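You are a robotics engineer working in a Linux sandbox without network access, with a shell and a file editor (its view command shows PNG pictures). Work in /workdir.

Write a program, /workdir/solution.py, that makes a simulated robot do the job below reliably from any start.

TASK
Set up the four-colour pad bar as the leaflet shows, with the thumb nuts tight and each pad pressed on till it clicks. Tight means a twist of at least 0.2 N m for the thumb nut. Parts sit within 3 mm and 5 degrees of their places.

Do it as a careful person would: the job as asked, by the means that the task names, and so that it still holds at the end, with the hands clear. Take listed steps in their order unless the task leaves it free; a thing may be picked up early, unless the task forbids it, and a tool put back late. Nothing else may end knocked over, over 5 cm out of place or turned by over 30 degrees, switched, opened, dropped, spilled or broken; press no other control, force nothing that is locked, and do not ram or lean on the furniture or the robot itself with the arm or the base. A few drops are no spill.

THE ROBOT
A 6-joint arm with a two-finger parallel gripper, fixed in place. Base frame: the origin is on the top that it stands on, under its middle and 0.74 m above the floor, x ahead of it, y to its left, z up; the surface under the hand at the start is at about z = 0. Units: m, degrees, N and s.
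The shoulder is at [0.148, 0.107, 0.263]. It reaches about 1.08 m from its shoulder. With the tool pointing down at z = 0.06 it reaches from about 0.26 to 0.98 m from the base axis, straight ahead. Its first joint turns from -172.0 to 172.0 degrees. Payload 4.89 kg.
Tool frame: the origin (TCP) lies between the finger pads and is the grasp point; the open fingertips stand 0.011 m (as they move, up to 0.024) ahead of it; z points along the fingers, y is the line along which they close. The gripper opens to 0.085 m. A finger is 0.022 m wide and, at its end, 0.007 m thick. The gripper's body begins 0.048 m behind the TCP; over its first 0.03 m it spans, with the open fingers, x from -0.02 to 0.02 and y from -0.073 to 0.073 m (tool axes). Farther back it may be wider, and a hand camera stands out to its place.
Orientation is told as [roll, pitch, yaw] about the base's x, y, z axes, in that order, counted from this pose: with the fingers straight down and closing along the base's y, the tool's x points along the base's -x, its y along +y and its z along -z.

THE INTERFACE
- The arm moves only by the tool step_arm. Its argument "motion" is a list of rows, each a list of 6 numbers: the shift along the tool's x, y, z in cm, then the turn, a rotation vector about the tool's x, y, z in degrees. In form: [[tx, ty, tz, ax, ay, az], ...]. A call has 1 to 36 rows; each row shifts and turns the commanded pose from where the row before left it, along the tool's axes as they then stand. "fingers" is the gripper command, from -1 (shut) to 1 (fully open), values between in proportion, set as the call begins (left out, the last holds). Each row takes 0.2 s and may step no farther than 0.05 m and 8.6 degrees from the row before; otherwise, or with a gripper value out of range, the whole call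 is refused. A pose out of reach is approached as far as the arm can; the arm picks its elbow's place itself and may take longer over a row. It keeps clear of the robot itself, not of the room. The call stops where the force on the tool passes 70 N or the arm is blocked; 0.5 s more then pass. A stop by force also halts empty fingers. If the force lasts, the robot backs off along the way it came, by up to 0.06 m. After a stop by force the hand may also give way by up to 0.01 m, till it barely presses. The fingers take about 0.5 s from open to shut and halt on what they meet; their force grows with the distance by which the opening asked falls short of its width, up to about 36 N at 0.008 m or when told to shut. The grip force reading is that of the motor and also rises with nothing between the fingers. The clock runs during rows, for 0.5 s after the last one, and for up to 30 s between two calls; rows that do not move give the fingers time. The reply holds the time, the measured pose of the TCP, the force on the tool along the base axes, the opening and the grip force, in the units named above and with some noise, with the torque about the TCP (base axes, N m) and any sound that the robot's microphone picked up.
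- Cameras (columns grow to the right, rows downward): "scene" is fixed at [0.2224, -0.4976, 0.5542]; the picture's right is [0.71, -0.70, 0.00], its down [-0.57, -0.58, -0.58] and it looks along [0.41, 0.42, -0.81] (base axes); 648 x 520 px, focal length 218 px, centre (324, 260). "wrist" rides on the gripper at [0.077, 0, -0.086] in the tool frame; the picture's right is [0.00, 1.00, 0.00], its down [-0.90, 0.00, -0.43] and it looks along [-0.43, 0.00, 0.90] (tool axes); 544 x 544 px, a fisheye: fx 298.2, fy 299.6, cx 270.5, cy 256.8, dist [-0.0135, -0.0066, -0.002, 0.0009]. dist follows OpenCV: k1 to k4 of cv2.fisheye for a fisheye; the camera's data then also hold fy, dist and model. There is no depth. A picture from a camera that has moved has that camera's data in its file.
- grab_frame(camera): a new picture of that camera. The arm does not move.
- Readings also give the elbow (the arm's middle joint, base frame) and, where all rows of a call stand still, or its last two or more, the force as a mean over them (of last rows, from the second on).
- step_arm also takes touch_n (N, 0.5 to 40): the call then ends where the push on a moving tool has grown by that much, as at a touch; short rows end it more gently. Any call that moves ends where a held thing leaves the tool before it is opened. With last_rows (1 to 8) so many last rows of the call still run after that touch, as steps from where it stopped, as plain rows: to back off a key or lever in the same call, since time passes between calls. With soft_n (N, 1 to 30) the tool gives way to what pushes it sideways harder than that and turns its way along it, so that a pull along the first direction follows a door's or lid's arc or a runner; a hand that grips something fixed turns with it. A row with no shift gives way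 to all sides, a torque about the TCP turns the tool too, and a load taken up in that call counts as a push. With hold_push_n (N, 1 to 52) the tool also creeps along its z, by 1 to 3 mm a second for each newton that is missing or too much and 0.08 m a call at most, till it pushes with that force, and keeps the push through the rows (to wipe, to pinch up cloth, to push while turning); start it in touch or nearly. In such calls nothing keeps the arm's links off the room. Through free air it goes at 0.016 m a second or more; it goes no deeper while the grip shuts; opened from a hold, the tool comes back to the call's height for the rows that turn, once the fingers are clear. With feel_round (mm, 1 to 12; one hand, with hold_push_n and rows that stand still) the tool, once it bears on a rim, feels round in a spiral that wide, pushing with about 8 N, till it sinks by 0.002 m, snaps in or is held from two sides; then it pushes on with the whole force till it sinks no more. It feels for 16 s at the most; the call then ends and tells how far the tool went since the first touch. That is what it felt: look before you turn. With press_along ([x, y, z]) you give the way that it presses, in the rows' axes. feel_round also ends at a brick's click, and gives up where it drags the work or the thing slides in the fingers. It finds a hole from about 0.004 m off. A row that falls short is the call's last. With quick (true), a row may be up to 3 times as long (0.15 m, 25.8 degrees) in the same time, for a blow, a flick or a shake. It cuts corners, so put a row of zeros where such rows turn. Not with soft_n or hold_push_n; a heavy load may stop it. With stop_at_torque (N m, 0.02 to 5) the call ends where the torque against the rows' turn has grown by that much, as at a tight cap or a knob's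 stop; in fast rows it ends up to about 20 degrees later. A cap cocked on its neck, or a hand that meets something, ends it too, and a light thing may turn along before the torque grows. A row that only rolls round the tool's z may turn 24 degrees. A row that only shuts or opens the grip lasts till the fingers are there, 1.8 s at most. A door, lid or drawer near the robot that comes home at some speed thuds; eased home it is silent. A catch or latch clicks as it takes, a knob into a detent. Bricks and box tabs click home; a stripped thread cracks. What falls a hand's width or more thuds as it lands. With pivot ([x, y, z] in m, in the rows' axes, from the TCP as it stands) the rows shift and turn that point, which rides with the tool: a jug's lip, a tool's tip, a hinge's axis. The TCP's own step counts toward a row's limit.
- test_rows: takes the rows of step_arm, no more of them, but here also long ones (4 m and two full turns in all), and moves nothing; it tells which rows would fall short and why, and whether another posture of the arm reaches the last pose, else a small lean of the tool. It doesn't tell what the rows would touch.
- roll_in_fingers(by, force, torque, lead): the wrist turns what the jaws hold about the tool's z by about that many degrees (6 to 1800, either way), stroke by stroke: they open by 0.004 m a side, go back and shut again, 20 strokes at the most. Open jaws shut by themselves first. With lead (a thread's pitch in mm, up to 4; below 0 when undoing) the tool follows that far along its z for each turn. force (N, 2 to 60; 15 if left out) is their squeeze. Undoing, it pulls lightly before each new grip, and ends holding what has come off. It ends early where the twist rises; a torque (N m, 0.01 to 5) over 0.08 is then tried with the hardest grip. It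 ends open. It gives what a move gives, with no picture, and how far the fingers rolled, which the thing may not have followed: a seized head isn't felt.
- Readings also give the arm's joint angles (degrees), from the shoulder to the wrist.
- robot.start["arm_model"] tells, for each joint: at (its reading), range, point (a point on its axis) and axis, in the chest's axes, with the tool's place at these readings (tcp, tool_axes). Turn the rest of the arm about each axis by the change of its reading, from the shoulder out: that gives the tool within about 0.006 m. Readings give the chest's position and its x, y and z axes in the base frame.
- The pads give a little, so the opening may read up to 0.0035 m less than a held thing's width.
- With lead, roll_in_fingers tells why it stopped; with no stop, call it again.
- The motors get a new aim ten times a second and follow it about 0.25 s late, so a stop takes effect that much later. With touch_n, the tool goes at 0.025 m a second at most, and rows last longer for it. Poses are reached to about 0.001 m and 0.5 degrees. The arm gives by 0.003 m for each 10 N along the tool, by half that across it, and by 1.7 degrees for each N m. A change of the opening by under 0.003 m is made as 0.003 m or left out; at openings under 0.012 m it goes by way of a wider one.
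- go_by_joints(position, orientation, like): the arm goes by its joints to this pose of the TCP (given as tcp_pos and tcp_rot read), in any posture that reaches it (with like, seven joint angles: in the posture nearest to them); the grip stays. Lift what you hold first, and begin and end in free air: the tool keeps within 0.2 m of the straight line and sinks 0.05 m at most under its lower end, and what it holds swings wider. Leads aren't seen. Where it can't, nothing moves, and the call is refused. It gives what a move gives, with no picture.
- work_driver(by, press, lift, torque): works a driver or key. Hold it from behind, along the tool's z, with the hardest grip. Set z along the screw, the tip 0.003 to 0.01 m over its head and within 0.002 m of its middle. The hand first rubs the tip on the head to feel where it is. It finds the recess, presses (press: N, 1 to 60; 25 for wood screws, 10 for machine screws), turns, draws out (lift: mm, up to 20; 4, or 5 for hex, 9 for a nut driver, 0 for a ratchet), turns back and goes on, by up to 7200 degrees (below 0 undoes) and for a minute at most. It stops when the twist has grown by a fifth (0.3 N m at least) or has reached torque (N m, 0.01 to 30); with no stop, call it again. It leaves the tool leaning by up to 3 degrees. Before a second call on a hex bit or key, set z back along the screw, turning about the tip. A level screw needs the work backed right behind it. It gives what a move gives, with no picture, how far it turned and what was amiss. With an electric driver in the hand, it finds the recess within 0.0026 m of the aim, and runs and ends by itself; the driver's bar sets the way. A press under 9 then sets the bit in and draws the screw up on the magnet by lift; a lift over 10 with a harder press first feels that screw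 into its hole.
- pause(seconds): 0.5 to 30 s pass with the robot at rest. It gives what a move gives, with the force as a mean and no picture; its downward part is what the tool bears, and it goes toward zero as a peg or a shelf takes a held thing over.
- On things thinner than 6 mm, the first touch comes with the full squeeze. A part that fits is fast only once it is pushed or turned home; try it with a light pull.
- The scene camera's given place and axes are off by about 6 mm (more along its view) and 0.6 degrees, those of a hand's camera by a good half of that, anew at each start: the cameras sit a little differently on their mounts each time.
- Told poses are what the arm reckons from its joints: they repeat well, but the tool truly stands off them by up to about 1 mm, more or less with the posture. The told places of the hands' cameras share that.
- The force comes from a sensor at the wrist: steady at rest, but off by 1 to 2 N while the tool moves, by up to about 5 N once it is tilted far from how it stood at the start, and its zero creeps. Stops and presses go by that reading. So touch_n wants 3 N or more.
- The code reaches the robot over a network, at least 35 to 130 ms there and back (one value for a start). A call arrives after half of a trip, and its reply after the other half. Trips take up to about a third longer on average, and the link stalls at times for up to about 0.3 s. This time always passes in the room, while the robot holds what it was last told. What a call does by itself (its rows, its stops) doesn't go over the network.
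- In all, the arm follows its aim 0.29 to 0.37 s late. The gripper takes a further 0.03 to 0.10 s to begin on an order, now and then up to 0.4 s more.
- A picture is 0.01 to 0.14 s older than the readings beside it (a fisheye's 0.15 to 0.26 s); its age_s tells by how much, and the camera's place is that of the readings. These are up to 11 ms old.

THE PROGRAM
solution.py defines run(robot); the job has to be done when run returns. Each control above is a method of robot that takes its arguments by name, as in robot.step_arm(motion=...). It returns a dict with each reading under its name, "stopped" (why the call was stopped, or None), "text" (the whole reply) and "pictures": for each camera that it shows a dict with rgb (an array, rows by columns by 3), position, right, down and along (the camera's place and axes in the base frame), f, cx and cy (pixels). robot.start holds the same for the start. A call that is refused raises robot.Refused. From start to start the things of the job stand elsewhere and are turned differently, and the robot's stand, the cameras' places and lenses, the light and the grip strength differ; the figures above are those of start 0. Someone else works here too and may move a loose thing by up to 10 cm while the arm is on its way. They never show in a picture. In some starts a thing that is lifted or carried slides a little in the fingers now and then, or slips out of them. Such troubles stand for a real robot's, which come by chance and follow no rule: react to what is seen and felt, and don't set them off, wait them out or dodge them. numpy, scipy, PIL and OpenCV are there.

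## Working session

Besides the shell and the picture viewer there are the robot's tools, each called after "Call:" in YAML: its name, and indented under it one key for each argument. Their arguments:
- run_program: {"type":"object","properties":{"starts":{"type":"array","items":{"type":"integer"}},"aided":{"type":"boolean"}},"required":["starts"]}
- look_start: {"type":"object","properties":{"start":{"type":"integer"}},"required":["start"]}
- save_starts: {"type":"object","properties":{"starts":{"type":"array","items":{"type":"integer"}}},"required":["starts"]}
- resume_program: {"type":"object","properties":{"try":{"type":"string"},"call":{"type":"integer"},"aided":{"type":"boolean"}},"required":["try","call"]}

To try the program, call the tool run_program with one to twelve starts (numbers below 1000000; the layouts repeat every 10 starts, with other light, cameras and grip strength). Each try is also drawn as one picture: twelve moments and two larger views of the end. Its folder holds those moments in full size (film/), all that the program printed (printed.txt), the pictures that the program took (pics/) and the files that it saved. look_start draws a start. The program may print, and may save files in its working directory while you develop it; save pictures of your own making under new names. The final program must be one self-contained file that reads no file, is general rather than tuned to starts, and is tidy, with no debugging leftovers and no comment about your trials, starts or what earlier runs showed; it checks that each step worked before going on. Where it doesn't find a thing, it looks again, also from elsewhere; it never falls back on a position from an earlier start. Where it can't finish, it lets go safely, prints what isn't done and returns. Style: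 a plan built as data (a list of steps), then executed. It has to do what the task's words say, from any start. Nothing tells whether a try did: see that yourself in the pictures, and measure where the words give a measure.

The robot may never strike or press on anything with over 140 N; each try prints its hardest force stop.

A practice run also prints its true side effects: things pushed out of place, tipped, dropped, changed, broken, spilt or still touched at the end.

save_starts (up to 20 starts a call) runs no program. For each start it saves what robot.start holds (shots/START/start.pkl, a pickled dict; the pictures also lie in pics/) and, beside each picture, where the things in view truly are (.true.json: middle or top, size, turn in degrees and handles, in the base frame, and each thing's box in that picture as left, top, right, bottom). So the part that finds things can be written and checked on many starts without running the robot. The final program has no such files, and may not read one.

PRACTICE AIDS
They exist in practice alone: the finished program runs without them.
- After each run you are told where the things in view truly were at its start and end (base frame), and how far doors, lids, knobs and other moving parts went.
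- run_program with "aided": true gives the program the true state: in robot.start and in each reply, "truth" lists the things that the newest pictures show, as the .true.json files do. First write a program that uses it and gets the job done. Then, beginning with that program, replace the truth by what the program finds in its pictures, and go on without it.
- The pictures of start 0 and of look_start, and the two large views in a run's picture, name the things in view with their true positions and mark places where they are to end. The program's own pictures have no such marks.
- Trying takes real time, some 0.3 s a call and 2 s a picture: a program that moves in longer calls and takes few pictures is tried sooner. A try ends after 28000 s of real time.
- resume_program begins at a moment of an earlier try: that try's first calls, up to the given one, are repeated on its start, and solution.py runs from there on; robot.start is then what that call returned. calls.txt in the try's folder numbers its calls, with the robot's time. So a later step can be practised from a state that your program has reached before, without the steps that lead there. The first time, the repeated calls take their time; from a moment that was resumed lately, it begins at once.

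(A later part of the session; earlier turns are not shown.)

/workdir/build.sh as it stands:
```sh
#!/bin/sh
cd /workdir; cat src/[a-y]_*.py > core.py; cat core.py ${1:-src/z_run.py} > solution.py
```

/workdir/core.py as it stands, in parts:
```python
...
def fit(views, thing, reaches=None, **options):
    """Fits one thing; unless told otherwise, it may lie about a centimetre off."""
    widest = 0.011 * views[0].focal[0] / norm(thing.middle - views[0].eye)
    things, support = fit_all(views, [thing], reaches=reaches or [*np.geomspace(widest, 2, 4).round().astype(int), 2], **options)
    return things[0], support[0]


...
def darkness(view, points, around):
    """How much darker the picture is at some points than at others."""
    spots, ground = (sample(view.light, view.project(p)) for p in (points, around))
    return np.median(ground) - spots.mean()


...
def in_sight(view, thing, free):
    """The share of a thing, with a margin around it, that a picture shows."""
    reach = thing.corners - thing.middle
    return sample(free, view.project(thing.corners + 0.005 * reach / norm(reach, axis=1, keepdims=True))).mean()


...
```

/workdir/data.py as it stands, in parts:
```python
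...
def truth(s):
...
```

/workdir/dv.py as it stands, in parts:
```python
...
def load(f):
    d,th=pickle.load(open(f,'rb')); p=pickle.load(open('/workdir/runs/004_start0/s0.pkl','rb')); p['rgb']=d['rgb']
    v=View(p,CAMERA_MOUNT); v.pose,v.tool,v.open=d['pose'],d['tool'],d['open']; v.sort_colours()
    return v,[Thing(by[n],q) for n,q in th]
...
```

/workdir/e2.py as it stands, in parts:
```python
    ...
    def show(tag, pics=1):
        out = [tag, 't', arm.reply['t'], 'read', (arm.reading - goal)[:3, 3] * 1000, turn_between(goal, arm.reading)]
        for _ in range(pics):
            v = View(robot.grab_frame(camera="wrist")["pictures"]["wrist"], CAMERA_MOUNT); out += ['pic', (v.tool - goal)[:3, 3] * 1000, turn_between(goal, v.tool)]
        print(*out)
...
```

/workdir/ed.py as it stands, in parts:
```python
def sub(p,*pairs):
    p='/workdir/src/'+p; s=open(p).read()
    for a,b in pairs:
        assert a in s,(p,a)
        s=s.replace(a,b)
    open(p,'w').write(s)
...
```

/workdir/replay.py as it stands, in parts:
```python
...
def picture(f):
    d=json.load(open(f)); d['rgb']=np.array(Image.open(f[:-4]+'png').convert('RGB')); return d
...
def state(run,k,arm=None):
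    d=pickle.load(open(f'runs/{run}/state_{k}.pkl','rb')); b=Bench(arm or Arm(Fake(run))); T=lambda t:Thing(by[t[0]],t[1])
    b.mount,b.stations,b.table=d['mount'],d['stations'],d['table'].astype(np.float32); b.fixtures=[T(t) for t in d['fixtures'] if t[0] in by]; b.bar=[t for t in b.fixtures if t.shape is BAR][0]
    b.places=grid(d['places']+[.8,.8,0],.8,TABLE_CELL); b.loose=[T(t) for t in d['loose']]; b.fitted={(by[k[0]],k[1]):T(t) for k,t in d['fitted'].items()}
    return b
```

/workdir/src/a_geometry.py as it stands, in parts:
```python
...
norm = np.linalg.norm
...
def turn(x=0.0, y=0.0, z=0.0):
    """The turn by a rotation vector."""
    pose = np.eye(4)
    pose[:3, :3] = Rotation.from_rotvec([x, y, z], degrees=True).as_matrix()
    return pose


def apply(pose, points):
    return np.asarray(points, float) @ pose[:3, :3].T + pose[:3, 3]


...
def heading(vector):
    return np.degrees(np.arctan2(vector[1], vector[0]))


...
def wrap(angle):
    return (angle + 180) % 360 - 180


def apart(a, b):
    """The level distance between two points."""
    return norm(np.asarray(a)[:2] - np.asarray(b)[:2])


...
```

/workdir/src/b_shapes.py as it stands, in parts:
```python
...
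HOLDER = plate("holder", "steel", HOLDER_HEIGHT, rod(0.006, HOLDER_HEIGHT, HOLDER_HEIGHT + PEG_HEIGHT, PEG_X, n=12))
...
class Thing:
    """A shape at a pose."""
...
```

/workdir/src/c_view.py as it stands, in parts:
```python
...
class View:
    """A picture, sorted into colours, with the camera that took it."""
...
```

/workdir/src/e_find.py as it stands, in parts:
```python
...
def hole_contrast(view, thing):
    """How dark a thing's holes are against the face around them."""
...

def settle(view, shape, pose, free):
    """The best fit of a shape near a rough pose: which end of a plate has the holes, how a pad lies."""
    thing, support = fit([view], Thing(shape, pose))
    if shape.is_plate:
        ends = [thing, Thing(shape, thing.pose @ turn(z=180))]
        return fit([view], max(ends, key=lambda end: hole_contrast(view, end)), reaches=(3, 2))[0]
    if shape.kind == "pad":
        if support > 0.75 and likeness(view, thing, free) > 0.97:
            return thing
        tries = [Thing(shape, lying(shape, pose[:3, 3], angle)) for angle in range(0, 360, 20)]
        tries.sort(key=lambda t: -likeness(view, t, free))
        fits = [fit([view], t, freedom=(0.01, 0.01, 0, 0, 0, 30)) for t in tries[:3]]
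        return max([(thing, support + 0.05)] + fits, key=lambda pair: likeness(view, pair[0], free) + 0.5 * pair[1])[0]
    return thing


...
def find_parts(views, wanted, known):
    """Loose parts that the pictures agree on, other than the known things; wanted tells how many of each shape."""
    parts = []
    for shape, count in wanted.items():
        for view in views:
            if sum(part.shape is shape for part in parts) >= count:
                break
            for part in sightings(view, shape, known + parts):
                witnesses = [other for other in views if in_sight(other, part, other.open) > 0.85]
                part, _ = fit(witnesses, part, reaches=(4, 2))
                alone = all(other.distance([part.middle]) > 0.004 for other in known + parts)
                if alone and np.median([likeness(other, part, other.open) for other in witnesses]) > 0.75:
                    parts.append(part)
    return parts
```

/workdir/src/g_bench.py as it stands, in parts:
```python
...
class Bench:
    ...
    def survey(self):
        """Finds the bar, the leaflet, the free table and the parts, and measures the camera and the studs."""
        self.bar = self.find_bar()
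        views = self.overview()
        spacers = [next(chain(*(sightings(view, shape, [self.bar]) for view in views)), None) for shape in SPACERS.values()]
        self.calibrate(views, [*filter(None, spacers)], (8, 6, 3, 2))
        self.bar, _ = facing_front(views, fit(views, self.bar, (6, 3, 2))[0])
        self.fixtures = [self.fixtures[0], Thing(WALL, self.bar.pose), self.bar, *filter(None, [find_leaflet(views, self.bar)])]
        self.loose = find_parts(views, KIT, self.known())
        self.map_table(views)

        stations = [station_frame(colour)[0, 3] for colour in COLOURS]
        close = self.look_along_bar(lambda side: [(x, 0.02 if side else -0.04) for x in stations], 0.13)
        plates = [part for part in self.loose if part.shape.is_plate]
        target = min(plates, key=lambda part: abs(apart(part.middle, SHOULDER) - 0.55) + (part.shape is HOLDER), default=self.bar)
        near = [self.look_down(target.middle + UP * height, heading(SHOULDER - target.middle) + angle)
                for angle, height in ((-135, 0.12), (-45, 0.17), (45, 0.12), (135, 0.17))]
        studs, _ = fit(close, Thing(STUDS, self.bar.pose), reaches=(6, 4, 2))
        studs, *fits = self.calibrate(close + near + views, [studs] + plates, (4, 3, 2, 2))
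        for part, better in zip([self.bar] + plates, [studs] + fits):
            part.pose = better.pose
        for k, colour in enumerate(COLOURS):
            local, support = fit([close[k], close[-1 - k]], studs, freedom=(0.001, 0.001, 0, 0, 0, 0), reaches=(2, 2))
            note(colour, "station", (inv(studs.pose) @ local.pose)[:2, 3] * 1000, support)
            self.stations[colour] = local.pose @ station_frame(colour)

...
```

```bash
cd /workdir && cat src/i_mount.py src/z_run.py src/x_debug.py; cat replay.py data.py lg.sh mk.py
```

```text
# ---------------------------------------------------------------- putting parts on the bar

Step = namedtuple("Step", "shape colour seat entry finish")  # entry: the height over its seat at which the part meets stud or peg
NUT_TORQUE, THREAD_START = 0.3, 0.0073
SEARCH = [np.zeros(3)] * 2 + [radius * toward(angle) for radius in (0.0009, 0.0018) for angle in (0, 180, 60, 240, 120, 300)]


class Fitter:
    """Carries out the steps of the plan."""

    def __init__(self, arm, bench):
        self.arm, self.bench, self.handler = arm, bench, Handler(arm, bench)

    def mount(self, step):
        """Takes a step's part, carries it over its place and makes it fast there."""
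        bench, handler = self.bench, self.handler
        seat = bench.stations[step.colour] @ step.seat
        handler.obtain(step.shape, lambda part, grip: not step.shape.is_plate or in_reach(seat @ inv(part.pose) @ grip.tool))
        load = handler.load
        if not step.shape.is_plate:
            seat = self.best_facing(seat)
        bench.travel(raised(seat @ inv(load.pose), step.entry + 0.012), load)
        handler.check_load()
        step.finish(self, step, seat)
        bench.fitted[step.shape, step.colour] = Thing(step.shape, seat)
        view = bench.view()
        keep_picture(view, [Thing(step.shape, seat)], "set")

    def best_facing(self, seat):
        """A round part's seat, turned so that the fingers close across the holder and the wrist is at ease."""
        held = inv(self.handler.load.pose)
        seats = [seat @ turn(z=heading(seat[:, 0]) - heading((seat @ held)[:, 0]) + angle) for angle in (0, 180)]
        return min(seats, key=lambda turned: abs(posture(turned @ held).spin))

    def lower(self, step, seat, rest):
        """Lowers the load over its stud or peg, feeling for the hole, until it is within a height of its seat."""
        arm, handler = self.arm, self.handler
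        left = step.entry + 0.008
        for offset in SEARCH:
            tool = shift(*offset) @ seat @ inv(handler.load.pose)
            arm.go(raised(tool, left + 0.004))
            left = arm.feel_down(left + 0.007, 4 if left > step.entry - 0.002 else 8) - 0.003
            note("left", left * 1000, "of", step.entry * 1000, "off", (arm.reading - tool)[:2, 3] * 1000, turn_between(tool, arm.reading), arm.force)
            if not handler.holds(step.shape):
                raise Setback(f"the {step.shape.name} has slipped out")
            if left < rest:
                return left
        raise Setback(f"the {step.shape.name} does not go on")

    def lay_plate(self, step, seat):
        self.lower(step, seat, 0.0015)
        self.handler.release()

    def screw_nut(self, step, seat):
        arm, handler = self.arm, self.handler
        self.lower(step, seat, THREAD_START + 0.0015)
        handler.load, start = None, arm.pose[2, 3]
        for _ in range(6):
            stop = arm.roll(by=1800, lead=THREAD_MM, torque=NUT_TORQUE)
            if stop:
                break
        note("sank", (start - arm.pose[2, 3]) * 1000, stop)
        arm.go(raised(arm.pose, 0.05))

    def press_pad(self, step, seat):
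        """Sets a pad on its peg and presses on its crown with the shut fingers until it clicks."""
        arm, handler = self.arm, self.handler
        arm.heard = ""
        self.lower(step, seat, 0.003)
        pad_left = handler.release()
        crown = apply(pad_left.pose, [0, 0, step.shape.height + tip_reach(0)])
        arm.go(pointing_down(crown + 0.006 * UP, heading(arm.pose[:, 0])), fingers=finger_command(0))
        for force in (28, 38):
            if "snap" not in arm.heard:
                arm.feel_down(0.03, force, 0.0012)
                note("pushed", force, (arm.pose[2, 3] - crown[2]) * 1000, arm.heard)
        arm.go(raised(arm.pose, 0.03))
        arm.fingers(0.06)

    def free_hand(self):
        """Leaves the hand empty and above the parts, whatever it was last doing."""
        arm, bench, handler = self.arm, self.bench, self.handler
        if handler.load and not handler.holds(handler.load.shape):
            handler.load, bench.last_seen = None, arm.pose[:3, 3]
        if arm.pose[2, 3] < 0.12:
            arm.follow(way(arm.pose, raised(arm.pose, min(0.12 - arm.pose[2, 3], 0.06))))
        if handler.load:
            handler.set_down(handler.load.pose)


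# ---------------------------------------------------------------- the plan

def holder_top(colour):
    return SPACER_HEIGHT[colour] + HOLDER_HEIGHT


PLAN = [
    *(Step(SPACERS[c], c, shift(), holder_top(c) + STUD_OVER_HOLDER, Fitter.lay_plate) for c in COLOURS),
    *(Step(HOLDER, c, shift(z=SPACER_HEIGHT[c]), HOLDER_HEIGHT + STUD_OVER_HOLDER, Fitter.lay_plate) for c in COLOURS),
    *(Step(NUT, c, shift(STUD_X, 0, holder_top(c)), STUD_OVER_HOLDER, Fitter.screw_nut) for c in COLOURS),
    *(Step(PADS[c], c, shift(PEG_X, 0, holder_top(c)), PEG_HEIGHT, Fitter.press_pad) for c in COLOURS),
]
ATTEMPTS = 5


def run(robot):
    arm = Arm(robot)
    bench = Bench(arm)
    fitter = Fitter(arm, bench)
    bench.survey()
    note([p.shape.name for p in bench.loose])
    for number, step in enumerate(PLAN):
        dump_state(bench, number)
        for attempt in range(ATTEMPTS):
            note("==", step.shape.name, step.colour, arm.reply["t"])
            try:
                if attempt:
                    fitter.free_hand()
                fitter.mount(step)
                break
            except Setback as setback:
                note("SETBACK", setback)
        else:
            print("NOT DONE", step.shape.name, step.colour)
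            break
    keep_picture(bench.look_down(bench.bar.middle + UP * 0.2, heading(bench.bar.pose[:, 1]) + 180), bench.fitted.values(), "end")


import pickle
np.set_printoptions(precision=2, suppress=True, linewidth=200)
COUNTER = [0]
def log(*a):
    with open("log.txt", "a") as f: print(*a, file=f)
def note(*a):
    log("  .", *[round(float(x), 3) if isinstance(x, (float, np.floating)) else x for x in a])
def trace(arm, options):
    r = arm.reply; COUNTER[0] += 1
    known = ('t','tcp_pos','tcp_rot','wrist_force','torque','finger_gap','grasp_force','joint angles','elbow','chest position','chest axes',"joints allow a turn about the tool's z of",'mean force','force stops so far','stops so far')
    extra = [('TOUCH' if 'changed by as much' in x else x[:300]) for x in r['text'].split('\n') if x.split(':')[0] not in known and x.strip()]
    if extra or set(options) - {'fingers', 'touch_n'}:
        log(f"    t{r['t']:.0f}", r['tcp_pos'], 'F', arm.force, 'T', r['torque'], 'gap', r['finger_gap'], r['grasp_force'], {k: v for k, v in options.items() if k != 'press_along'}, *extra)
def keep_picture(view, things, name):
    im = cv2.resize(view.rgb.astype(np.uint8)[:, :, ::-1], None, fx=2, fy=2, interpolation=cv2.INTER_CUBIC)
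    for t in things:
        for pts, ways, o, w in model_edges(view, t):
            for u in view.project(apply(t.pose, pts)): cv2.circle(im, tuple(np.round(((u + .5) * 2 - .5) * 8).astype(int).tolist()), 6, (0, 0, 255) if o else (255, 0, 255), -1, shift=3)
    cv2.imwrite(f"k{COUNTER[0]:03d}_{name}.jpg", im)
    pickle.dump((dict(rgb=view.rgb.astype(np.uint8), pose=view.pose, tool=view.tool, open=view.open), [(t.shape.name, t.pose) for t in things]), open(f"k{COUNTER[0]:03d}_{name}.pkl", "wb"))

def dump_state(bench, name):
    pack = lambda t: (t.shape.name, t.pose)
    pickle.dump(dict(mount=bench.mount, places=bench.places[0, 0], table=bench.table.astype(np.float16), stations=bench.stations, fixtures=[pack(t) for t in bench.fixtures],
                     loose=[pack(t) for t in bench.loose], fitted={(k[0].name, k[1]): pack(t) for k, t in bench.fitted.items()}, t=bench.arm.reply["t"]), open(f"state_{name}.pkl", "wb"))
from core import *
import core, json, glob, time
from PIL import Image
def picture(f):
    d=json.load(open(f)); d['rgb']=np.array(Image.open(f[:-4]+'png').convert('RGB')); return d
class Fake:
    def __init__(s,run):
        fs=[f for f in sorted(glob.glob(f'runs/{run}/pics/*_wrist.json')) if 'true' not in f]
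        s.fs=fs[1:]; w=picture(fs[0]); s.pose=View(w,CAMERA_MOUNT).tool; s.gap=.085
        s.start=s.reply(); s.start['pictures']=dict(wrist=w,scene=picture(f'runs/{run}/pics/000_scene.json'))
    def reply(s):
        return dict(t=0,tcp_pos=s.pose[:3,3],tcp_rot=Rotation.from_matrix((s.pose@turn(y=180))[:3,:3]).as_euler('xyz',degrees=True),finger_gap=s.gap,wrist_force=[0,0,0],text='',stopped=None)
    def step_arm(s,motion,**k):
        for r in motion: s.pose=s.pose@shift(*np.array(r[:3])/100)@turn(*r[3:])
        return s.reply()
    def grab_frame(s,camera): return dict(pictures=dict(wrist=picture(s.fs.pop(0))))
    def test_rows(s,motion): return ''
def surveyed(run):
    a=Arm(Fake(run)); b=Bench(a); b.survey(); return b
def draw(b,extra=()):
    im=cv2.cvtColor(np.clip(b.table*2500+(b.table>0)*60,0,255).astype(np.uint8),cv2.COLOR_GRAY2BGR); im=cv2.resize(im,None,fx=2,fy=2)
    for t in b.things()+list(extra): cv2.polylines(im,[cv2.convexHull((b.cells(t.corners)*2).round().astype(np.int32))],True,(0,0,255),1)
    return im[::-1].copy()
if __name__=='__main__':
    import sys; from montage import mont
    cv2.imwrite('v/a.png',mont([draw(surveyed(r)) for r in sys.argv[1:]],3))
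by={s.name:s for s in [*KIT,BAR,STUDS,LEAFLET,PEDESTAL]}
def state(run,k,arm=None):
    d=pickle.load(open(f'runs/{run}/state_{k}.pkl','rb')); b=Bench(arm or Arm(Fake(run))); T=lambda t:Thing(by[t[0]],t[1])
    b.mount,b.stations,b.table=d['mount'],d['stations'],d['table'].astype(np.float32); b.fixtures=[T(t) for t in d['fixtures'] if t[0] in by]; b.bar=[t for t in b.fixtures if t.shape is BAR][0]
    b.places=grid(d['places']+[.8,.8,0],.8,TABLE_CELL); b.loose=[T(t) for t in d['loose']]; b.fitted={(by[k[0]],k[1]):T(t) for k,t in d['fitted'].items()}
    return b
import pickle,json,glob,numpy as np
STARTS=[0,1,2,3,4,6,7,8,9,15]
def L(s,n): return pickle.load(open(f'/workdir/runs/004_start{s}/{n}.pkl','rb'))
def truth(s):
    T=json.load(open(f'/workdir/shots/{s%10}/pics/000_scene.true.json'))['things']
    out=[]
    for t in T:
        h=round(t['size'][2]*1000)
        if t['name']=='spacer block': k=('spacer',{8:'green',12:'blue',16:'yellow',20:'red'}[h])
        elif t['name']=='silicone pad': k=('pad',{56:'green',52:'blue',48:'yellow',44:'red'}[h])
        elif t['name']=='pad holder': k=('holder','steel')
        elif t['name']=='thumb nut': k=('nut','brass')
        else: continue
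        out.append(dict(kind=k[0],colour=k[1],p=np.array(t['centre']),yaw=t['yaw'],tilt=t['tilt']))
    return out
#!/bin/sh
# compact log
grep -v "^    t" /workdir/runs/$1/log.txt | grep -v "station\|mount\|bar marks\|\['green" | sed 's/^  \. //' | awk '/^==/{printf "\n%s | ",$0;next}{printf "%s; ",$0}' | cut -c1-${2:-420}; echo
import cv2,sys,glob
from montage import mont
size=int(sys.argv[1]); cols=int(sys.argv[2])
ims=[]
for k in sys.argv[3:]:
    if '_start' in k: run=k; continue
    for f in sorted(glob.glob(f'runs/{run}/k{k}*.jpg')):
        im=cv2.resize(cv2.imread(f),(size,size),interpolation=cv2.INTER_AREA); cv2.putText(im,run[4:]+' '+f.split('/')[-1][:-4],(5,18),0,.6,(255,255,255),2); ims.append(im)
cv2.imwrite('v/a.png',mont(ims,cols))
```

```bash
cd /workdir && ./build.sh && ls runs | tr '\n' ' ' && cat > w1.py <<'EOF'
import sys
from replay import *
from data import truth
core.log=lambda *a:None
def contrasts(view,thing):
    out=[]
    for hole in thing.shape.holes:
        middle=hole.mean(0)
        inside,around=(apply(thing.pose,middle+k*(hole-middle)) for k in (0.5,1.9))
        out.append(darkness(view,inside,around))
    return out
rows=[]
for run in ['012_start0','012_start2']+[f'014_start{s}' for s in (1,3,4,5,6,7,8,9)]:
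    s=int(run.split('start')[1])
    try: b=state(run,0)
    except Exception as e: print(run,e); continue
    fs=[f for f in sorted(glob.glob(f'runs/{run}/pics/*_wrist.json')) if 'true' not in f][1:22]
    views=[View(picture(f),b.mount) for f in fs]
    T=[t for t in truth(s) if t['kind']=='holder']
    for p in b.loose:
        if p.shape is not HOLDER: continue
        t=min(T,key=lambda t:apart(t['p'],p.middle))
        err=wrap(heading(p.pose[:,0])-(t['yaw']-90))
        good=p if abs(err)<90 else Thing(HOLDER,p.pose@turn(z=180))
        bad=Thing(HOLDER,good.pose@turn(z=180))
        print(run,round(apart(t['p'],p.middle)*1000,1),round(err,1))
        for v in views:
            if in_sight(v,good,v.open)>0.85:
                rows.append([s,norm(good.middle-v.eye),*contrasts(v,good),*contrasts(v,bad),fit([v],good,(2,))[1],fit([v],bad,(2,))[1]])
rows=np.array(rows); np.save('v/hc.npy',rows); print(len(rows))
EOF
python w1.py
```

```text
002_start5 003_start5 004_start0 004_start1 004_start15 004_start2 004_start3 004_start4 004_start6 004_start7 004_start8 004_start9 005_start0 006_start2 007_start2 008_start2 009_start12 010_start12 011_start0 011_start2 012_start0 012_start2 013_start2 014_start1 014_start3 014_start4 014_start5 014_start6 014_start7 014_start8 014_start9 012_start0 [Errno 2] No such file or directory: 'runs/012_start0/state_0.pkl'
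012_start2 [Errno 2] No such file or directory: 'runs/012_start2/state_0.pkl'
014_start1 1.2 0.1
014_start1 1.6 0.1
014_start1 1.4 -0.0
014_start1 1.3 0.2
014_start3 0.5 0.3
014_start3 1.4 0.1
014_start3 0.6 0.5
014_start3 0.5 -0.4
014_start4 0.6 0.2
014_start4 0.1 -0.3
014_start4 0.1 -0.3
014_start4 0.3 0.1
014_start5 [Errno 2] No such file or directory: 'runs/014_start5/state_0.pkl'
014_start6 1.5 -0.1
014_start6 1.7 -0.2
014_start6 2.3 -179.9
014_start6 2.3 -0.3
014_start7 0.8 -0.1
014_start7 0.6 0.5
014_start7 0.7 -0.2
014_start7 0.5 -0.1
014_start8 1.7 -0.3
014_start8 1.9 0.3
014_start8 2.2 0.1
014_start8 1.8 -0.3
014_start9 0.8 -0.3
014_start9 0.5 0.5
014_start9 1.1 0.1
014_start9 0.6 -0.3
262
```

```bash
cd /workdir && python -c "
import numpy as np
np.set_printoptions(precision=2,suppress=True,linewidth=200)
r=np.load('v/hc.npy')
g=r[:,2:4];b=r[:,4:6]
for name,(G,B) in dict(mean=(g.mean(1),b.mean(1)),mn=(g.min(1),b.min(1)),absmin=(abs(g).min(1),abs(b).min(1)),stud=(g[:,0],b[:,0]),pin=(g[:,1],b[:,1]),support=(r[:,6],r[:,7])).items():
    print(name,'wrong',(G<=B).sum(),'good q',np.quantile(G,[0,.02,.1,.5]),'bad q',np.quantile(B,[.5,.9,.98,1]),'diff',np.quantile(G-B,[0,.02,.1,.5]))
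print(r[(g.mean(1)<=b.mean(1)+.08)|(r[:,6]<=r[:,7])|(g.min(1)<=b.min(1)+.03)])
"
```

```text
mean wrong 3 good q [-0.01  0.06  0.18  0.42] bad q [0.02 0.12 0.24 0.42] diff [-0.05  0.02  0.12  0.37]
mn wrong 5 good q [-0.03  0.    0.1   0.36] bad q [-0.    0.03  0.05  0.09] diff [-0.08  0.01  0.11  0.37]
absmin wrong 9 good q [0.   0.   0.1  0.36] bad q [0.01 0.03 0.05 0.09] diff [-0.08 -0.01  0.09  0.35]
stud wrong 20 good q [-0.03  0.    0.19  0.46] bad q [0.04 0.22 0.48 0.86] diff [-0.51 -0.15  0.05  0.39]
pin wrong 8 good q [-0.02  0.03  0.15  0.39] bad q [0.   0.04 0.14 0.38] diff [-0.09 -0.01  0.12  0.39]
support wrong 0 good q [0.75 0.8  0.88 0.98] bad q [0.76 0.85 0.88 0.9 ] diff [0.04 0.08 0.13 0.2 ]
[[ 1.    0.34  0.    0.11  0.05  0.03  0.9   0.69]
 [ 3.    0.27  0.05 -0.02 -0.   -0.07  1.    0.81]
 [ 3.    0.7   0.08  0.05  0.01  0.    0.98  0.7 ]
 [ 3.    0.33  0.    0.02  0.06  0.05  0.93  0.64]
 [ 3.    0.34  0.    0.21  0.03 -0.02  0.83  0.65]
 [ 4.    0.37 -0.    0.5   0.04 -0.01  1.    0.87]
 [ 4.    0.64  0.    0.27  0.08  0.1   0.92  0.75]
 [ 4.    0.68  0.16  0.12  0.07  0.2   0.93  0.77]
 [ 4.    0.43 -0.02  0.    0.05 -0.2   0.95  0.76]
 [ 4.    0.7   0.19  0.1   0.06  0.18  0.87  0.73]
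 [ 6.    0.35  0.35 -0.    0.    0.    0.97  0.67]
 [ 6.    0.67  0.22  0.17  0.25 -0.01  0.9   0.66]
 [ 6.    0.6   0.22  0.26  0.49 -0.01  1.    0.83]
 [ 6.    0.54  0.31  0.28  0.6   0.    0.98  0.8 ]
 [ 6.    0.31  0.35  0.56  0.86 -0.01  0.96  0.88]
 [ 6.    0.65  0.27  0.15  0.31 -0.    0.92  0.71]
 [ 6.    0.59  0.33  0.25  0.44 -0.    0.87  0.65]
 [ 6.    0.57  0.32  0.22  0.49  0.    1.    0.86]
 [ 7.    0.62  0.31  0.33  0.51 -0.    0.86  0.61]
 [ 7.    0.72  0.06  0.03 -0.01  0.01  0.81  0.52]
 [ 7.    0.76  0.    0.   -0.02  0.    1.    0.9 ]
 [ 7.    0.38  0.    0.33  0.01 -0.01  0.98  0.77]
 [ 8.    0.42  0.    0.19  0.03 -0.01  0.87  0.69]
 [ 8.    0.37 -0.03  0.53  0.16  0.01  1.    0.79]]
```

```bash
cd /workdir && cat > /tmp/e.py <<'EOF'
import sys; sys.path.insert(0,'/workdir')
from ed import *
sub('e_find.py',
('''def settle(view, shape, pose, free):''','''def right_way_round(views, plate_part):
    """A plate turned so that its holes lie on those that the pictures show."""
    def merit(angle):
        end, support = fit(views, Thing(plate_part.shape, plate_part.pose @ turn(z=angle)), reaches=(2,))
        return support + 0.2 * np.mean([hole_contrast(view, end) for view in views]) - 0.03 * bool(angle)

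    return Thing(plate_part.shape, plate_part.pose @ turn(z=max((0, 180), key=merit)))


def settle(view, shape, pose, free):'''),
('''        ends = [thing, Thing(shape, thing.pose @ turn(z=180))]
        return fit([view], max(ends, key=lambda end: hole_contrast(view, end)), reaches=(3, 2))[0]
''','''        return fit([view], right_way_round([view], thing), reaches=(3, 2))[0]
'''),
('''                part, _ = fit(witnesses, part, reaches=(4, 2))
''','''                part, _ = fit(witnesses, part, reaches=(4, 2))
                part = right_way_round(witnesses, part) if shape.is_plate else part
'''))
sub('g_bench.py',
('''                    part.pose = better.pose
                elif''','''                    part.pose = (right_way_round([view], better) if part is chief and part.shape.is_plate else better).pose
                elif'''))
EOF
python /tmp/e.py && ./build.sh && python -c "import solution" && cat ed.py
```

```text
def sub(p,*pairs):
    p='/workdir/src/'+p; s=open(p).read()
    for a,b in pairs:
        assert a in s,(p,a)
        s=s.replace(a,b)
    open(p,'w').write(s)
def between(p,a,b,new):
    p='/workdir/src/'+p; s=open(p).read(); i=s.index(a); j=s.index(b,i) if b else len(s); open(p,'w').write(s[:i]+new+s[j:])
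```

Call:
run_program:
  starts: [0,2,3,5,6,7,8,9]

```text
start 0: the program ran to its end; ended at 838 s after 467 calls; force stops 2, the hardest at 72 N; side effects: none; picture: runs/015_start0/film.png
truly, at the start (base frame, m): spacer block middle [0.359, -0.168, 0.004], turned -139.0 degrees; pad holder middle [0.586, -0.753, 0.009], turned -54.0 degrees; spacer block middle [0.19, -0.323, 0.01], turned -162.0 degrees; pad holder middle [0.698, -0.443, 0.009], turned -148.0 degrees; spacer block middle [0.212, -0.19, 0.006], turned -68.0 degrees; pad holder middle [0.725, -0.794, 0.009], turned 158.0 degrees; spacer block middle [0.292, -0.256, 0.008], turned 138.0 degrees; pad holder middle [0.698, -0.642, 0.009], turned 94.0 degrees; thumb nut middle [0.363, -0.535, 0.007], turned -11.0 degrees; silicone pad middle [0.472, -0.325, 0.02], turned 4.0 degrees; thumb nut middle [0.522, -0.386, 0.007], turned 141.0 degrees; silicone pad middle [0.311, -0.625, 0.022], turned -145.0 degrees; thumb nut middle [0.418, -0.607, 0.007], turned 137.0 degrees; silicone pad middle [0.247, -0.544, 0.026], turned -43.0 degrees; thumb nut middle [0.436, -0.551, 0.007], turned 36.0 degrees; silicone pad middle [0.571, -0.578, 0.024], turned 42.0 degrees
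truly, at the end (base frame, m): spacer block middle [0.341, -0.333, 0.028], turned -45.0 degrees; pad holder middle [0.457, -0.45, 0.045], turned -45.0 degrees; spacer block middle [0.4, -0.392, 0.034], turned -45.0 degrees; pad holder middle [0.341, -0.334, 0.041], turned -45.0 degrees; spacer block middle [0.457, -0.45, 0.03], turned -45.0 degrees; pad holder middle [0.515, -0.508, 0.049], turned -45.0 degrees; spacer block middle [0.516, -0.508, 0.032], turned -45.0 degrees; pad holder middle [0.398, -0.391, 0.053], turned -45.0 degrees; thumb nut middle [0.318, -0.356, 0.048], turned -99.0 degrees; silicone pad middle [0.472, -0.325, 0.02], turned 4.0 degrees; thumb nut middle [0.522, -0.386, 0.007], turned 141.0 degrees; silicone pad middle [0.311, -0.625, 0.022], turned -145.0 degrees; thumb nut middle [0.318, -0.356, 0.061], turned 65.0 degrees; silicone pad middle [0.247, -0.544, 0.026], turned -43.0 degrees; thumb nut middle [0.436, -0.551, 0.007], turned 36.0 degrees; silicone pad middle [0.571, -0.578, 0.024], turned 42.0 degrees
NOT DONE nut green

start 2: the program ran to its end; ended at 1295 s after 455 calls; force stops 0; side effects: none; picture: runs/015_start2/film.png
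truly, at the start (base frame, m): spacer block middle [0.284, -0.164, 0.004], turned -82.0 degrees; pad holder middle [0.76, -0.189, 0.009], turned 179.0 degrees; spacer block middle [0.462, -0.255, 0.01], turned -52.0 degrees; pad holder middle [0.861, -0.008, 0.009], turned -179.0 degrees; spacer block middle [0.272, -0.028, 0.006], turned 3.0 degrees; pad holder middle [0.654, -0.168, 0.009], turned 39.0 degrees; spacer block middle [0.331, -0.28, 0.008], turned 21.0 degrees; pad holder middle [0.996, -0.112, 0.009], turned -82.0 degrees; thumb nut middle [0.398, 0.112, 0.007], turned -20.0 degrees; silicone pad middle [0.841, -0.132, 0.02], turned 132.0 degrees; thumb nut middle [0.319, 0.069, 0.007], turned -91.0 degrees; silicone pad middle [0.459, -0.157, 0.022], turned 166.0 degrees; thumb nut middle [0.393, 0.031, 0.007], turned -155.0 degrees; silicone pad middle [0.354, -0.034, 0.026], turned 157.0 degrees; thumb nut middle [0.973, -0.28, 0.007], turned 105.0 degrees; silicone pad middle [0.619, -0.285, 0.024], turned 44.0 degrees
truly, at the end (base frame, m): spacer block middle [0.477, -0.044, 0.028], turned 0.0 degrees; pad holder middle [0.478, -0.044, 0.041], turned -1.0 degrees; spacer block middle [0.559, -0.044, 0.034], turned -1.0 degrees; pad holder middle [0.559, -0.044, 0.053], turned -1.0 degrees; spacer block middle [0.641, -0.044, 0.03], turned 0.0 degrees; pad holder middle [0.642, -0.045, 0.045], turned 0.0 degrees; spacer block middle [0.723, -0.044, 0.032], turned 0.0 degrees; pad holder middle [0.723, -0.044, 0.049], turned 0.0 degrees; thumb nut middle [0.559, -0.077, 0.06], turned -111.0 degrees; silicone pad middle [0.478, -0.021, 0.07], turned -160.0 degrees; thumb nut middle [0.641, -0.077, 0.052], turned 130.0 degrees; silicone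 pad middle [0.56, -0.02, 0.076], turned 122.0 degrees; thumb nut middle [0.477, -0.077, 0.049], turned -168.0 degrees; silicone pad middle [0.642, -0.021, 0.072], turned 102.0 degrees; thumb nut middle [0.723, -0.077, 0.056], turned 21.0 degrees; silicone pad middle [0.723, -0.02, 0.074], turned -1.0 degrees

start 3: the program ran to its end; ended at 5539 s after 18765 calls; force stops 0; side effects: none; picture: runs/015_start3/film.png
truly, at the start (base frame, m): spacer block middle [0.259, -0.196, 0.004], turned 14.0 degrees; pad holder middle [0.455, -0.703, 0.009], turned -151.0 degrees; spacer block middle [-0.04, -0.258, 0.01], turned -50.0 degrees; pad holder middle [0.632, -0.781, 0.009], turned 119.0 degrees; spacer block middle [0.136, -0.421, 0.006], turned -79.0 degrees; pad holder middle [0.593, -0.61, 0.009], turned 21.0 degrees; spacer block middle [0.132, -0.566, 0.008], turned -151.0 degrees; pad holder middle [0.367, -0.597, 0.009], turned 6.0 degrees; thumb nut middle [0.196, -0.271, 0.007], turned -72.0 degrees; silicone pad middle [0.206, -0.511, 0.02], turned -76.0 degrees; thumb nut middle [0.276, -0.666, 0.007], turned -6.0 degrees; silicone pad middle [0.384, -0.739, 0.022], turned 150.0 degrees; thumb nut middle [0.307, -0.709, 0.007], turned -4.0 degrees; silicone pad middle [0.387, -0.339, 0.026], turned -167.0 degrees; thumb nut middle [0.006, -0.388, 0.007], turned 117.0 degrees; silicone pad middle [0.409, -0.824, 0.024], turned 26.0 degrees
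truly, at the end (base frame, m): spacer block middle [0.271, -0.334, 0.028], turned -45.0 degrees; pad holder middle [0.455, -0.703, 0.009], turned -151.0 degrees; spacer block middle [-0.04, -0.258, 0.01], turned -50.0 degrees; pad holder middle [0.632, -0.781, 0.009], turned 119.0 degrees; spacer block middle [0.179, -0.421, 0.006], turned 170.0 degrees; pad holder middle [0.593, -0.61, 0.009], turned 21.0 degrees; spacer block middle [0.078, -0.46, 0.008], turned 170.0 degrees; pad holder middle [0.367, -0.597, 0.009], turned 6.0 degrees; thumb nut middle [0.278, -0.54, 0.007], turned -72.0 degrees; silicone pad middle [0.206, -0.511, 0.02], turned -76.0 degrees; thumb nut middle [0.276, -0.666, 0.007], turned -6.0 degrees; silicone pad middle [0.384, -0.739, 0.022], turned 150.0 degrees; thumb nut middle [0.307, -0.709, 0.007], turned -4.0 degrees; silicone pad middle [0.387, -0.339, 0.026], turned -167.0 degrees; thumb nut middle [0.006, -0.388, 0.007], turned 117.0 degrees; silicone pad middle [0.409, -0.824, 0.024], turned 26.0 degrees
NOT DONE red spacer red

start 5: the program ran to its end; ended at 1491 s after 589 calls; force stops 0; side effects: none; picture: runs/015_start5/film.png
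truly, at the start (base frame, m): spacer block middle [0.089, 0.347, 0.004], turned 114.0 degrees; pad holder middle [0.222, 0.652, 0.009], turned -95.0 degrees; spacer block middle [0.329, 0.453, 0.01], turned -146.0 degrees; pad holder middle [0.164, 0.945, 0.009], turned 143.0 degrees; spacer block middle [0.072, 0.251, 0.006], turned 58.0 degrees; pad holder middle [0.041, 0.841, 0.009], turned -127.0 degrees; spacer block middle [0.239, 0.28, 0.008], turned -9.0 degrees; pad holder middle [0.286, 0.875, 0.009], turned 106.0 degrees; thumb nut middle [0.009, 0.478, 0.007], turned 120.0 degrees; silicone pad middle [0.201, 0.556, 0.02], turned -81.0 degrees; thumb nut middle [0.016, 0.644, 0.007], turned 144.0 degrees; silicone pad middle [0.182, 0.763, 0.022], turned -98.0 degrees; thumb nut middle [0.243, 0.719, 0.007], turned 133.0 degrees; silicone pad middle [0.201, 0.422, 0.026], turned 14.0 degrees; thumb nut middle [0.296, 0.557, 0.007], turned -44.0 degrees; silicone pad middle [0.336, 0.726, 0.024], turned 173.0 degrees
truly, at the end (base frame, m): spacer block middle [0.095, 0.478, 0.028], turned 88.0 degrees; pad holder middle [0.095, 0.478, 0.041], turned 88.0 degrees; spacer block middle [0.095, 0.56, 0.034], turned 90.0 degrees; pad holder middle [0.095, 0.723, 0.049], turned 90.0 degrees; spacer block middle [0.095, 0.641, 0.03], turned 90.0 degrees; pad holder middle [0.094, 0.559, 0.053], turned 89.0 degrees; spacer block middle [0.095, 0.723, 0.032], turned 90.0 degrees; pad holder middle [0.095, 0.641, 0.045], turned 90.0 degrees; thumb nut middle [0.127, 0.723, 0.056], turned 84.0 degrees; silicone pad middle [0.072, 0.479, 0.07], turned 13.0 degrees; thumb nut middle [0.127, 0.641, 0.052], turned 116.0 degrees; silicone pad middle [0.071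, 0.56, 0.076], turned -101.0 degrees; thumb nut middle [0.127, 0.477, 0.048], turned 66.0 degrees; silicone pad middle [0.071, 0.641, 0.072], turned -36.0 degrees; thumb nut middle [0.127, 0.559, 0.06], turned -130.0 degrees; silicone pad middle [0.071, 0.723, 0.074], turned 119.0 degrees

start 6: the program ran to its end; ended at 1310 s after 481 calls; force stops 0; side effects: none; picture: runs/015_start6/film.png
truly, at the start (base frame, m): spacer block middle [0.267, -0.266, 0.004], turned -156.0 degrees; pad holder middle [0.642, -0.302, 0.009], turned -1.0 degrees; spacer block middle [0.449, -0.232, 0.01], turned -121.0 degrees; pad holder middle [0.991, -0.212, 0.009], turned -93.0 degrees; spacer block middle [0.355, 0.091, 0.006], turned 19.0 degrees; pad holder middle [0.844, -0.229, 0.009], turned -89.0 degrees; spacer block middle [0.309, -0.138, 0.008], turned -25.0 degrees; pad holder middle [0.935, -0.001, 0.009], turned -77.0 degrees; thumb nut middle [0.546, -0.176, 0.007], turned -125.0 degrees; silicone pad middle [0.563, -0.262, 0.02], turned 18.0 degrees; thumb nut middle [0.483, -0.326, 0.007], turned -27.0 degrees; silicone pad middle [0.735, -0.326, 0.022], turned 79.0 degrees; thumb nut middle [0.364, -0.25, 0.007], turned 173.0 degrees; silicone pad middle [0.398, -0.326, 0.026], turned -4.0 degrees; thumb nut middle [0.661, -0.208, 0.007], turned 174.0 degrees; silicone pad middle [0.746, -0.194, 0.024], turned -82.0 degrees
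truly, at the end (base frame, m): spacer block middle [0.477, -0.094, 0.028], turned -1.0 degrees; pad holder middle [0.641, -0.094, 0.045], turned 0.0 degrees; spacer block middle [0.559, -0.095, 0.034], turned 0.0 degrees; pad holder middle [0.723, -0.094, 0.049], turned 0.0 degrees; spacer block middle [0.641, -0.094, 0.03], turned 0.0 degrees; pad holder middle [0.477, -0.094, 0.041], turned -1.0 degrees; spacer block middle [0.723, -0.094, 0.032], turned 0.0 degrees; pad holder middle [0.559, -0.094, 0.053], turned 0.0 degrees; thumb nut middle [0.559, -0.127, 0.06], turned -172.0 degrees; silicone pad middle [0.478, -0.07, 0.07], turned -84.0 degrees; thumb nut middle [0.641, -0.127, 0.052], turned -93.0 degrees; silicone pad middle [0.559, -0.07, 0.076], turned 32.0 degrees; thumb nut middle [0.723, -0.127, 0.056], turned 120.0 degrees; silicone pad middle [0.641, -0.071, 0.072], turned -29.0 degrees; thumb nut middle [0.477, -0.127, 0.048], turned 98.0 degrees; silicone pad middle [0.723, -0.071, 0.074], turned -115.0 degrees

start 7: the program ran to its end; ended at 1301 s after 456 calls; force stops 0; side effects: none; picture: runs/015_start7/film.png
truly, at the start (base frame, m): spacer block middle [0.358, 0.051, 0.004], turned 40.0 degrees; pad holder middle [0.893, -0.282, 0.009], turned -6.0 degrees; spacer block middle [0.391, -0.282, 0.01], turned -140.0 degrees; pad holder middle [1.004, -0.273, 0.009], turned -154.0 degrees; spacer block middle [0.267, -0.038, 0.006], turned -176.0 degrees; pad holder middle [0.793, -0.234, 0.009], turned -79.0 degrees; spacer block middle [0.251, -0.306, 0.008], turned 99.0 degrees; pad holder middle [0.937, -0.037, 0.009], turned 58.0 degrees; thumb nut middle [0.661, -0.195, 0.007], turned -1.0 degrees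; silicone pad middle [0.57, 0.002, 0.02], turned 34.0 degrees; thumb nut middle [0.401, -0.074, 0.007], turned 66.0 degrees; silicone pad middle [0.516, -0.276, 0.022], turned 22.0 degrees; thumb nut middle [0.353, -0.177, 0.007], turned 137.0 degrees; silicone pad middle [0.47, -0.187, 0.026], turned 29.0 degrees; thumb nut middle [0.676, -0.243, 0.007], turned -27.0 degrees; silicone pad middle [0.809, -0.013, 0.024], turned -69.0 degrees
truly, at the end (base frame, m): spacer block middle [0.477, -0.094, 0.028], turned 0.0 degrees; pad holder middle [0.559, -0.095, 0.053], turned 0.0 degrees; spacer block middle [0.559, -0.094, 0.034], turned 0.0 degrees; pad holder middle [0.723, -0.095, 0.049], turned 0.0 degrees; spacer block middle [0.642, -0.094, 0.03], turned -2.0 degrees; pad holder middle [0.477, -0.095, 0.041], turned 0.0 degrees; spacer block middle [0.723, -0.094, 0.032], turned 0.0 degrees; pad holder middle [0.642, -0.094, 0.045], turned -2.0 degrees; thumb nut middle [0.477, -0.127, 0.048], turned -70.0 degrees; silicone pad middle [0.477, -0.071, 0.07], turned 166.0 degrees; thumb nut middle [0.723, -0.127, 0.056], turned -54.0 degrees; silicone pad middle [0.559, -0.071, 0.076], turned -22.0 degrees; thumb nut middle [0.641, -0.127, 0.052], turned 71.0 degrees; silicone pad middle [0.643, -0.07, 0.072], turned -2.0 degrees; thumb nut middle [0.559, -0.127, 0.06], turned -113.0 degrees; silicone pad middle [0.723, -0.071, 0.074], turned -157.0 degrees

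start 8: the program ran to its end; ended at 1452 s after 559 calls; force stops 1, the hardest at 70 N; side effects: none; picture: runs/015_start8/film.png
truly, at the start (base frame, m): spacer block middle [0.608, -0.651, 0.004], turned -47.0 degrees; pad holder middle [0.253, -0.133, 0.009], turned 124.0 degrees; spacer block middle [0.642, -0.429, 0.01], turned 59.0 degrees; pad holder middle [0.489, -0.288, 0.009], turned -133.0 degrees; spacer block middle [0.476, -0.502, 0.006], turned -146.0 degrees; pad holder middle [0.132, -0.433, 0.009], turned -149.0 degrees; spacer block middle [0.666, -0.743, 0.008], turned -38.0 degrees; pad holder middle [0.39, -0.202, 0.009], turned -28.0 degrees; thumb nut middle [0.252, -0.517, 0.007], turned -136.0 degrees; silicone pad middle [0.327, -0.314, 0.02], turned 142.0 degrees; thumb nut middle [0.465, -0.35, 0.007], turned -84.0 degrees; silicone pad middle [0.292, -0.617, 0.022], turned 154.0 degrees; thumb nut middle [0.169, -0.313, 0.007], turned -50.0 degrees; silicone pad middle [0.526, -0.427, 0.026], turned -170.0 degrees; thumb nut middle [0.35, -0.701, 0.007], turned -61.0 degrees; silicone pad middle [0.424, -0.392, 0.024], turned -132.0 degrees
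truly, at the end (base frame, m): spacer block middle [0.437, -0.586, 0.028], turned 135.0 degrees; pad holder middle [0.262, -0.412, 0.049], turned 134.0 degrees; spacer block middle [0.379, -0.528, 0.034], turned 135.0 degrees; pad holder middle [0.437, -0.585, 0.041], turned 135.0 degrees; spacer block middle [0.321, -0.47, 0.03], turned 135.0 degrees; pad holder middle [0.379, -0.528, 0.053], turned 135.0 degrees; spacer block middle [0.262, -0.412, 0.032], turned 134.0 degrees; pad holder middle [0.321, -0.47, 0.045], turned 135.0 degrees; thumb nut middle [0.344, -0.447, 0.052], turned 179.0 degrees; silicone pad middle [0.42, -0.602, 0.07], turned -58.0 degrees; thumb nut middle [0.402, -0.505, 0.06], turned -137.0 degrees; silicone pad middle [0.362, -0.545, 0.076], turned 107.0 degrees; thumb nut middle [0.286, -0.389, 0.057], turned -97.0 degrees; silicone pad middle [0.305, -0.487, 0.072], turned 116.0 degrees; thumb nut middle [0.46, -0.563, 0.048], turned -152.0 degrees; silicone pad middle [0.246, -0.428, 0.074], turned 151.0 degrees

start 9: the program ran to its end; ended at 1027 s after 386 calls; force stops 0; side effects: none; picture: runs/015_start9/film.png
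truly, at the start (base frame, m): spacer block middle [0.323, -0.117, 0.004], turned -14.0 degrees; pad holder middle [0.801, -0.672, 0.009], turned 28.0 degrees; spacer block middle [0.225, -0.365, 0.01], turned -58.0 degrees; pad holder middle [0.658, -0.689, 0.009], turned 124.0 degrees; spacer block middle [0.408, -0.038, 0.006], turned 92.0 degrees; pad holder middle [0.761, -0.516, 0.009], turned -170.0 degrees; spacer block middle [0.182, -0.262, 0.008], turned 139.0 degrees; pad holder middle [0.613, -0.578, 0.009], turned 115.0 degrees; thumb nut middle [0.524, -0.608, 0.007], turned 141.0 degrees; silicone pad middle [0.556, -0.677, 0.02], turned -59.0 degrees; thumb nut middle [0.362, -0.327, 0.007], turned -59.0 degrees; silicone pad middle [0.642, -0.372, 0.022], turned 107.0 degrees; thumb nut middle [0.41, -0.576, 0.007], turned -156.0 degrees; silicone pad middle [0.353, -0.423, 0.026], turned 150.0 degrees; thumb nut middle [0.328, -0.554, 0.007], turned -139.0 degrees; silicone pad middle [0.468, -0.523, 0.024], turned -102.0 degrees
truly, at the end (base frame, m): spacer block middle [0.412, -0.262, 0.028], turned -45.0 degrees; pad holder middle [0.586, -0.436, 0.049], turned -45.0 degrees; spacer block middle [0.47, -0.321, 0.034], turned -45.0 degrees; pad holder middle [0.471, -0.321, 0.053], turned -45.0 degrees; spacer block middle [0.528, -0.379, 0.03], turned -45.0 degrees; pad holder middle [0.412, -0.263, 0.041], turned -45.0 degrees; spacer block middle [0.586, -0.437, 0.032], turned -45.0 degrees; pad holder middle [0.529, -0.379, 0.045], turned -47.0 degrees; thumb nut middle [0.447, -0.344, 0.06], turned 39.0 degrees; silicone pad middle [0.556, -0.677, 0.02], turned -59.0 degrees; thumb nut middle [0.362, -0.327, 0.007], turned -62.0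 degrees; silicone pad middle [0.642, -0.372, 0.022], turned 107.0 degrees; thumb nut middle [0.389, -0.286, 0.048], turned 139.0 degrees; silicone pad middle [0.353, -0.423, 0.026], turned 150.0 degrees; thumb nut middle [0.505, -0.402, 0.052], turned 161.0 degrees; silicone pad middle [0.468, -0.523, 0.024], turned -102.0 degrees
NOT DONE nut yellow
```

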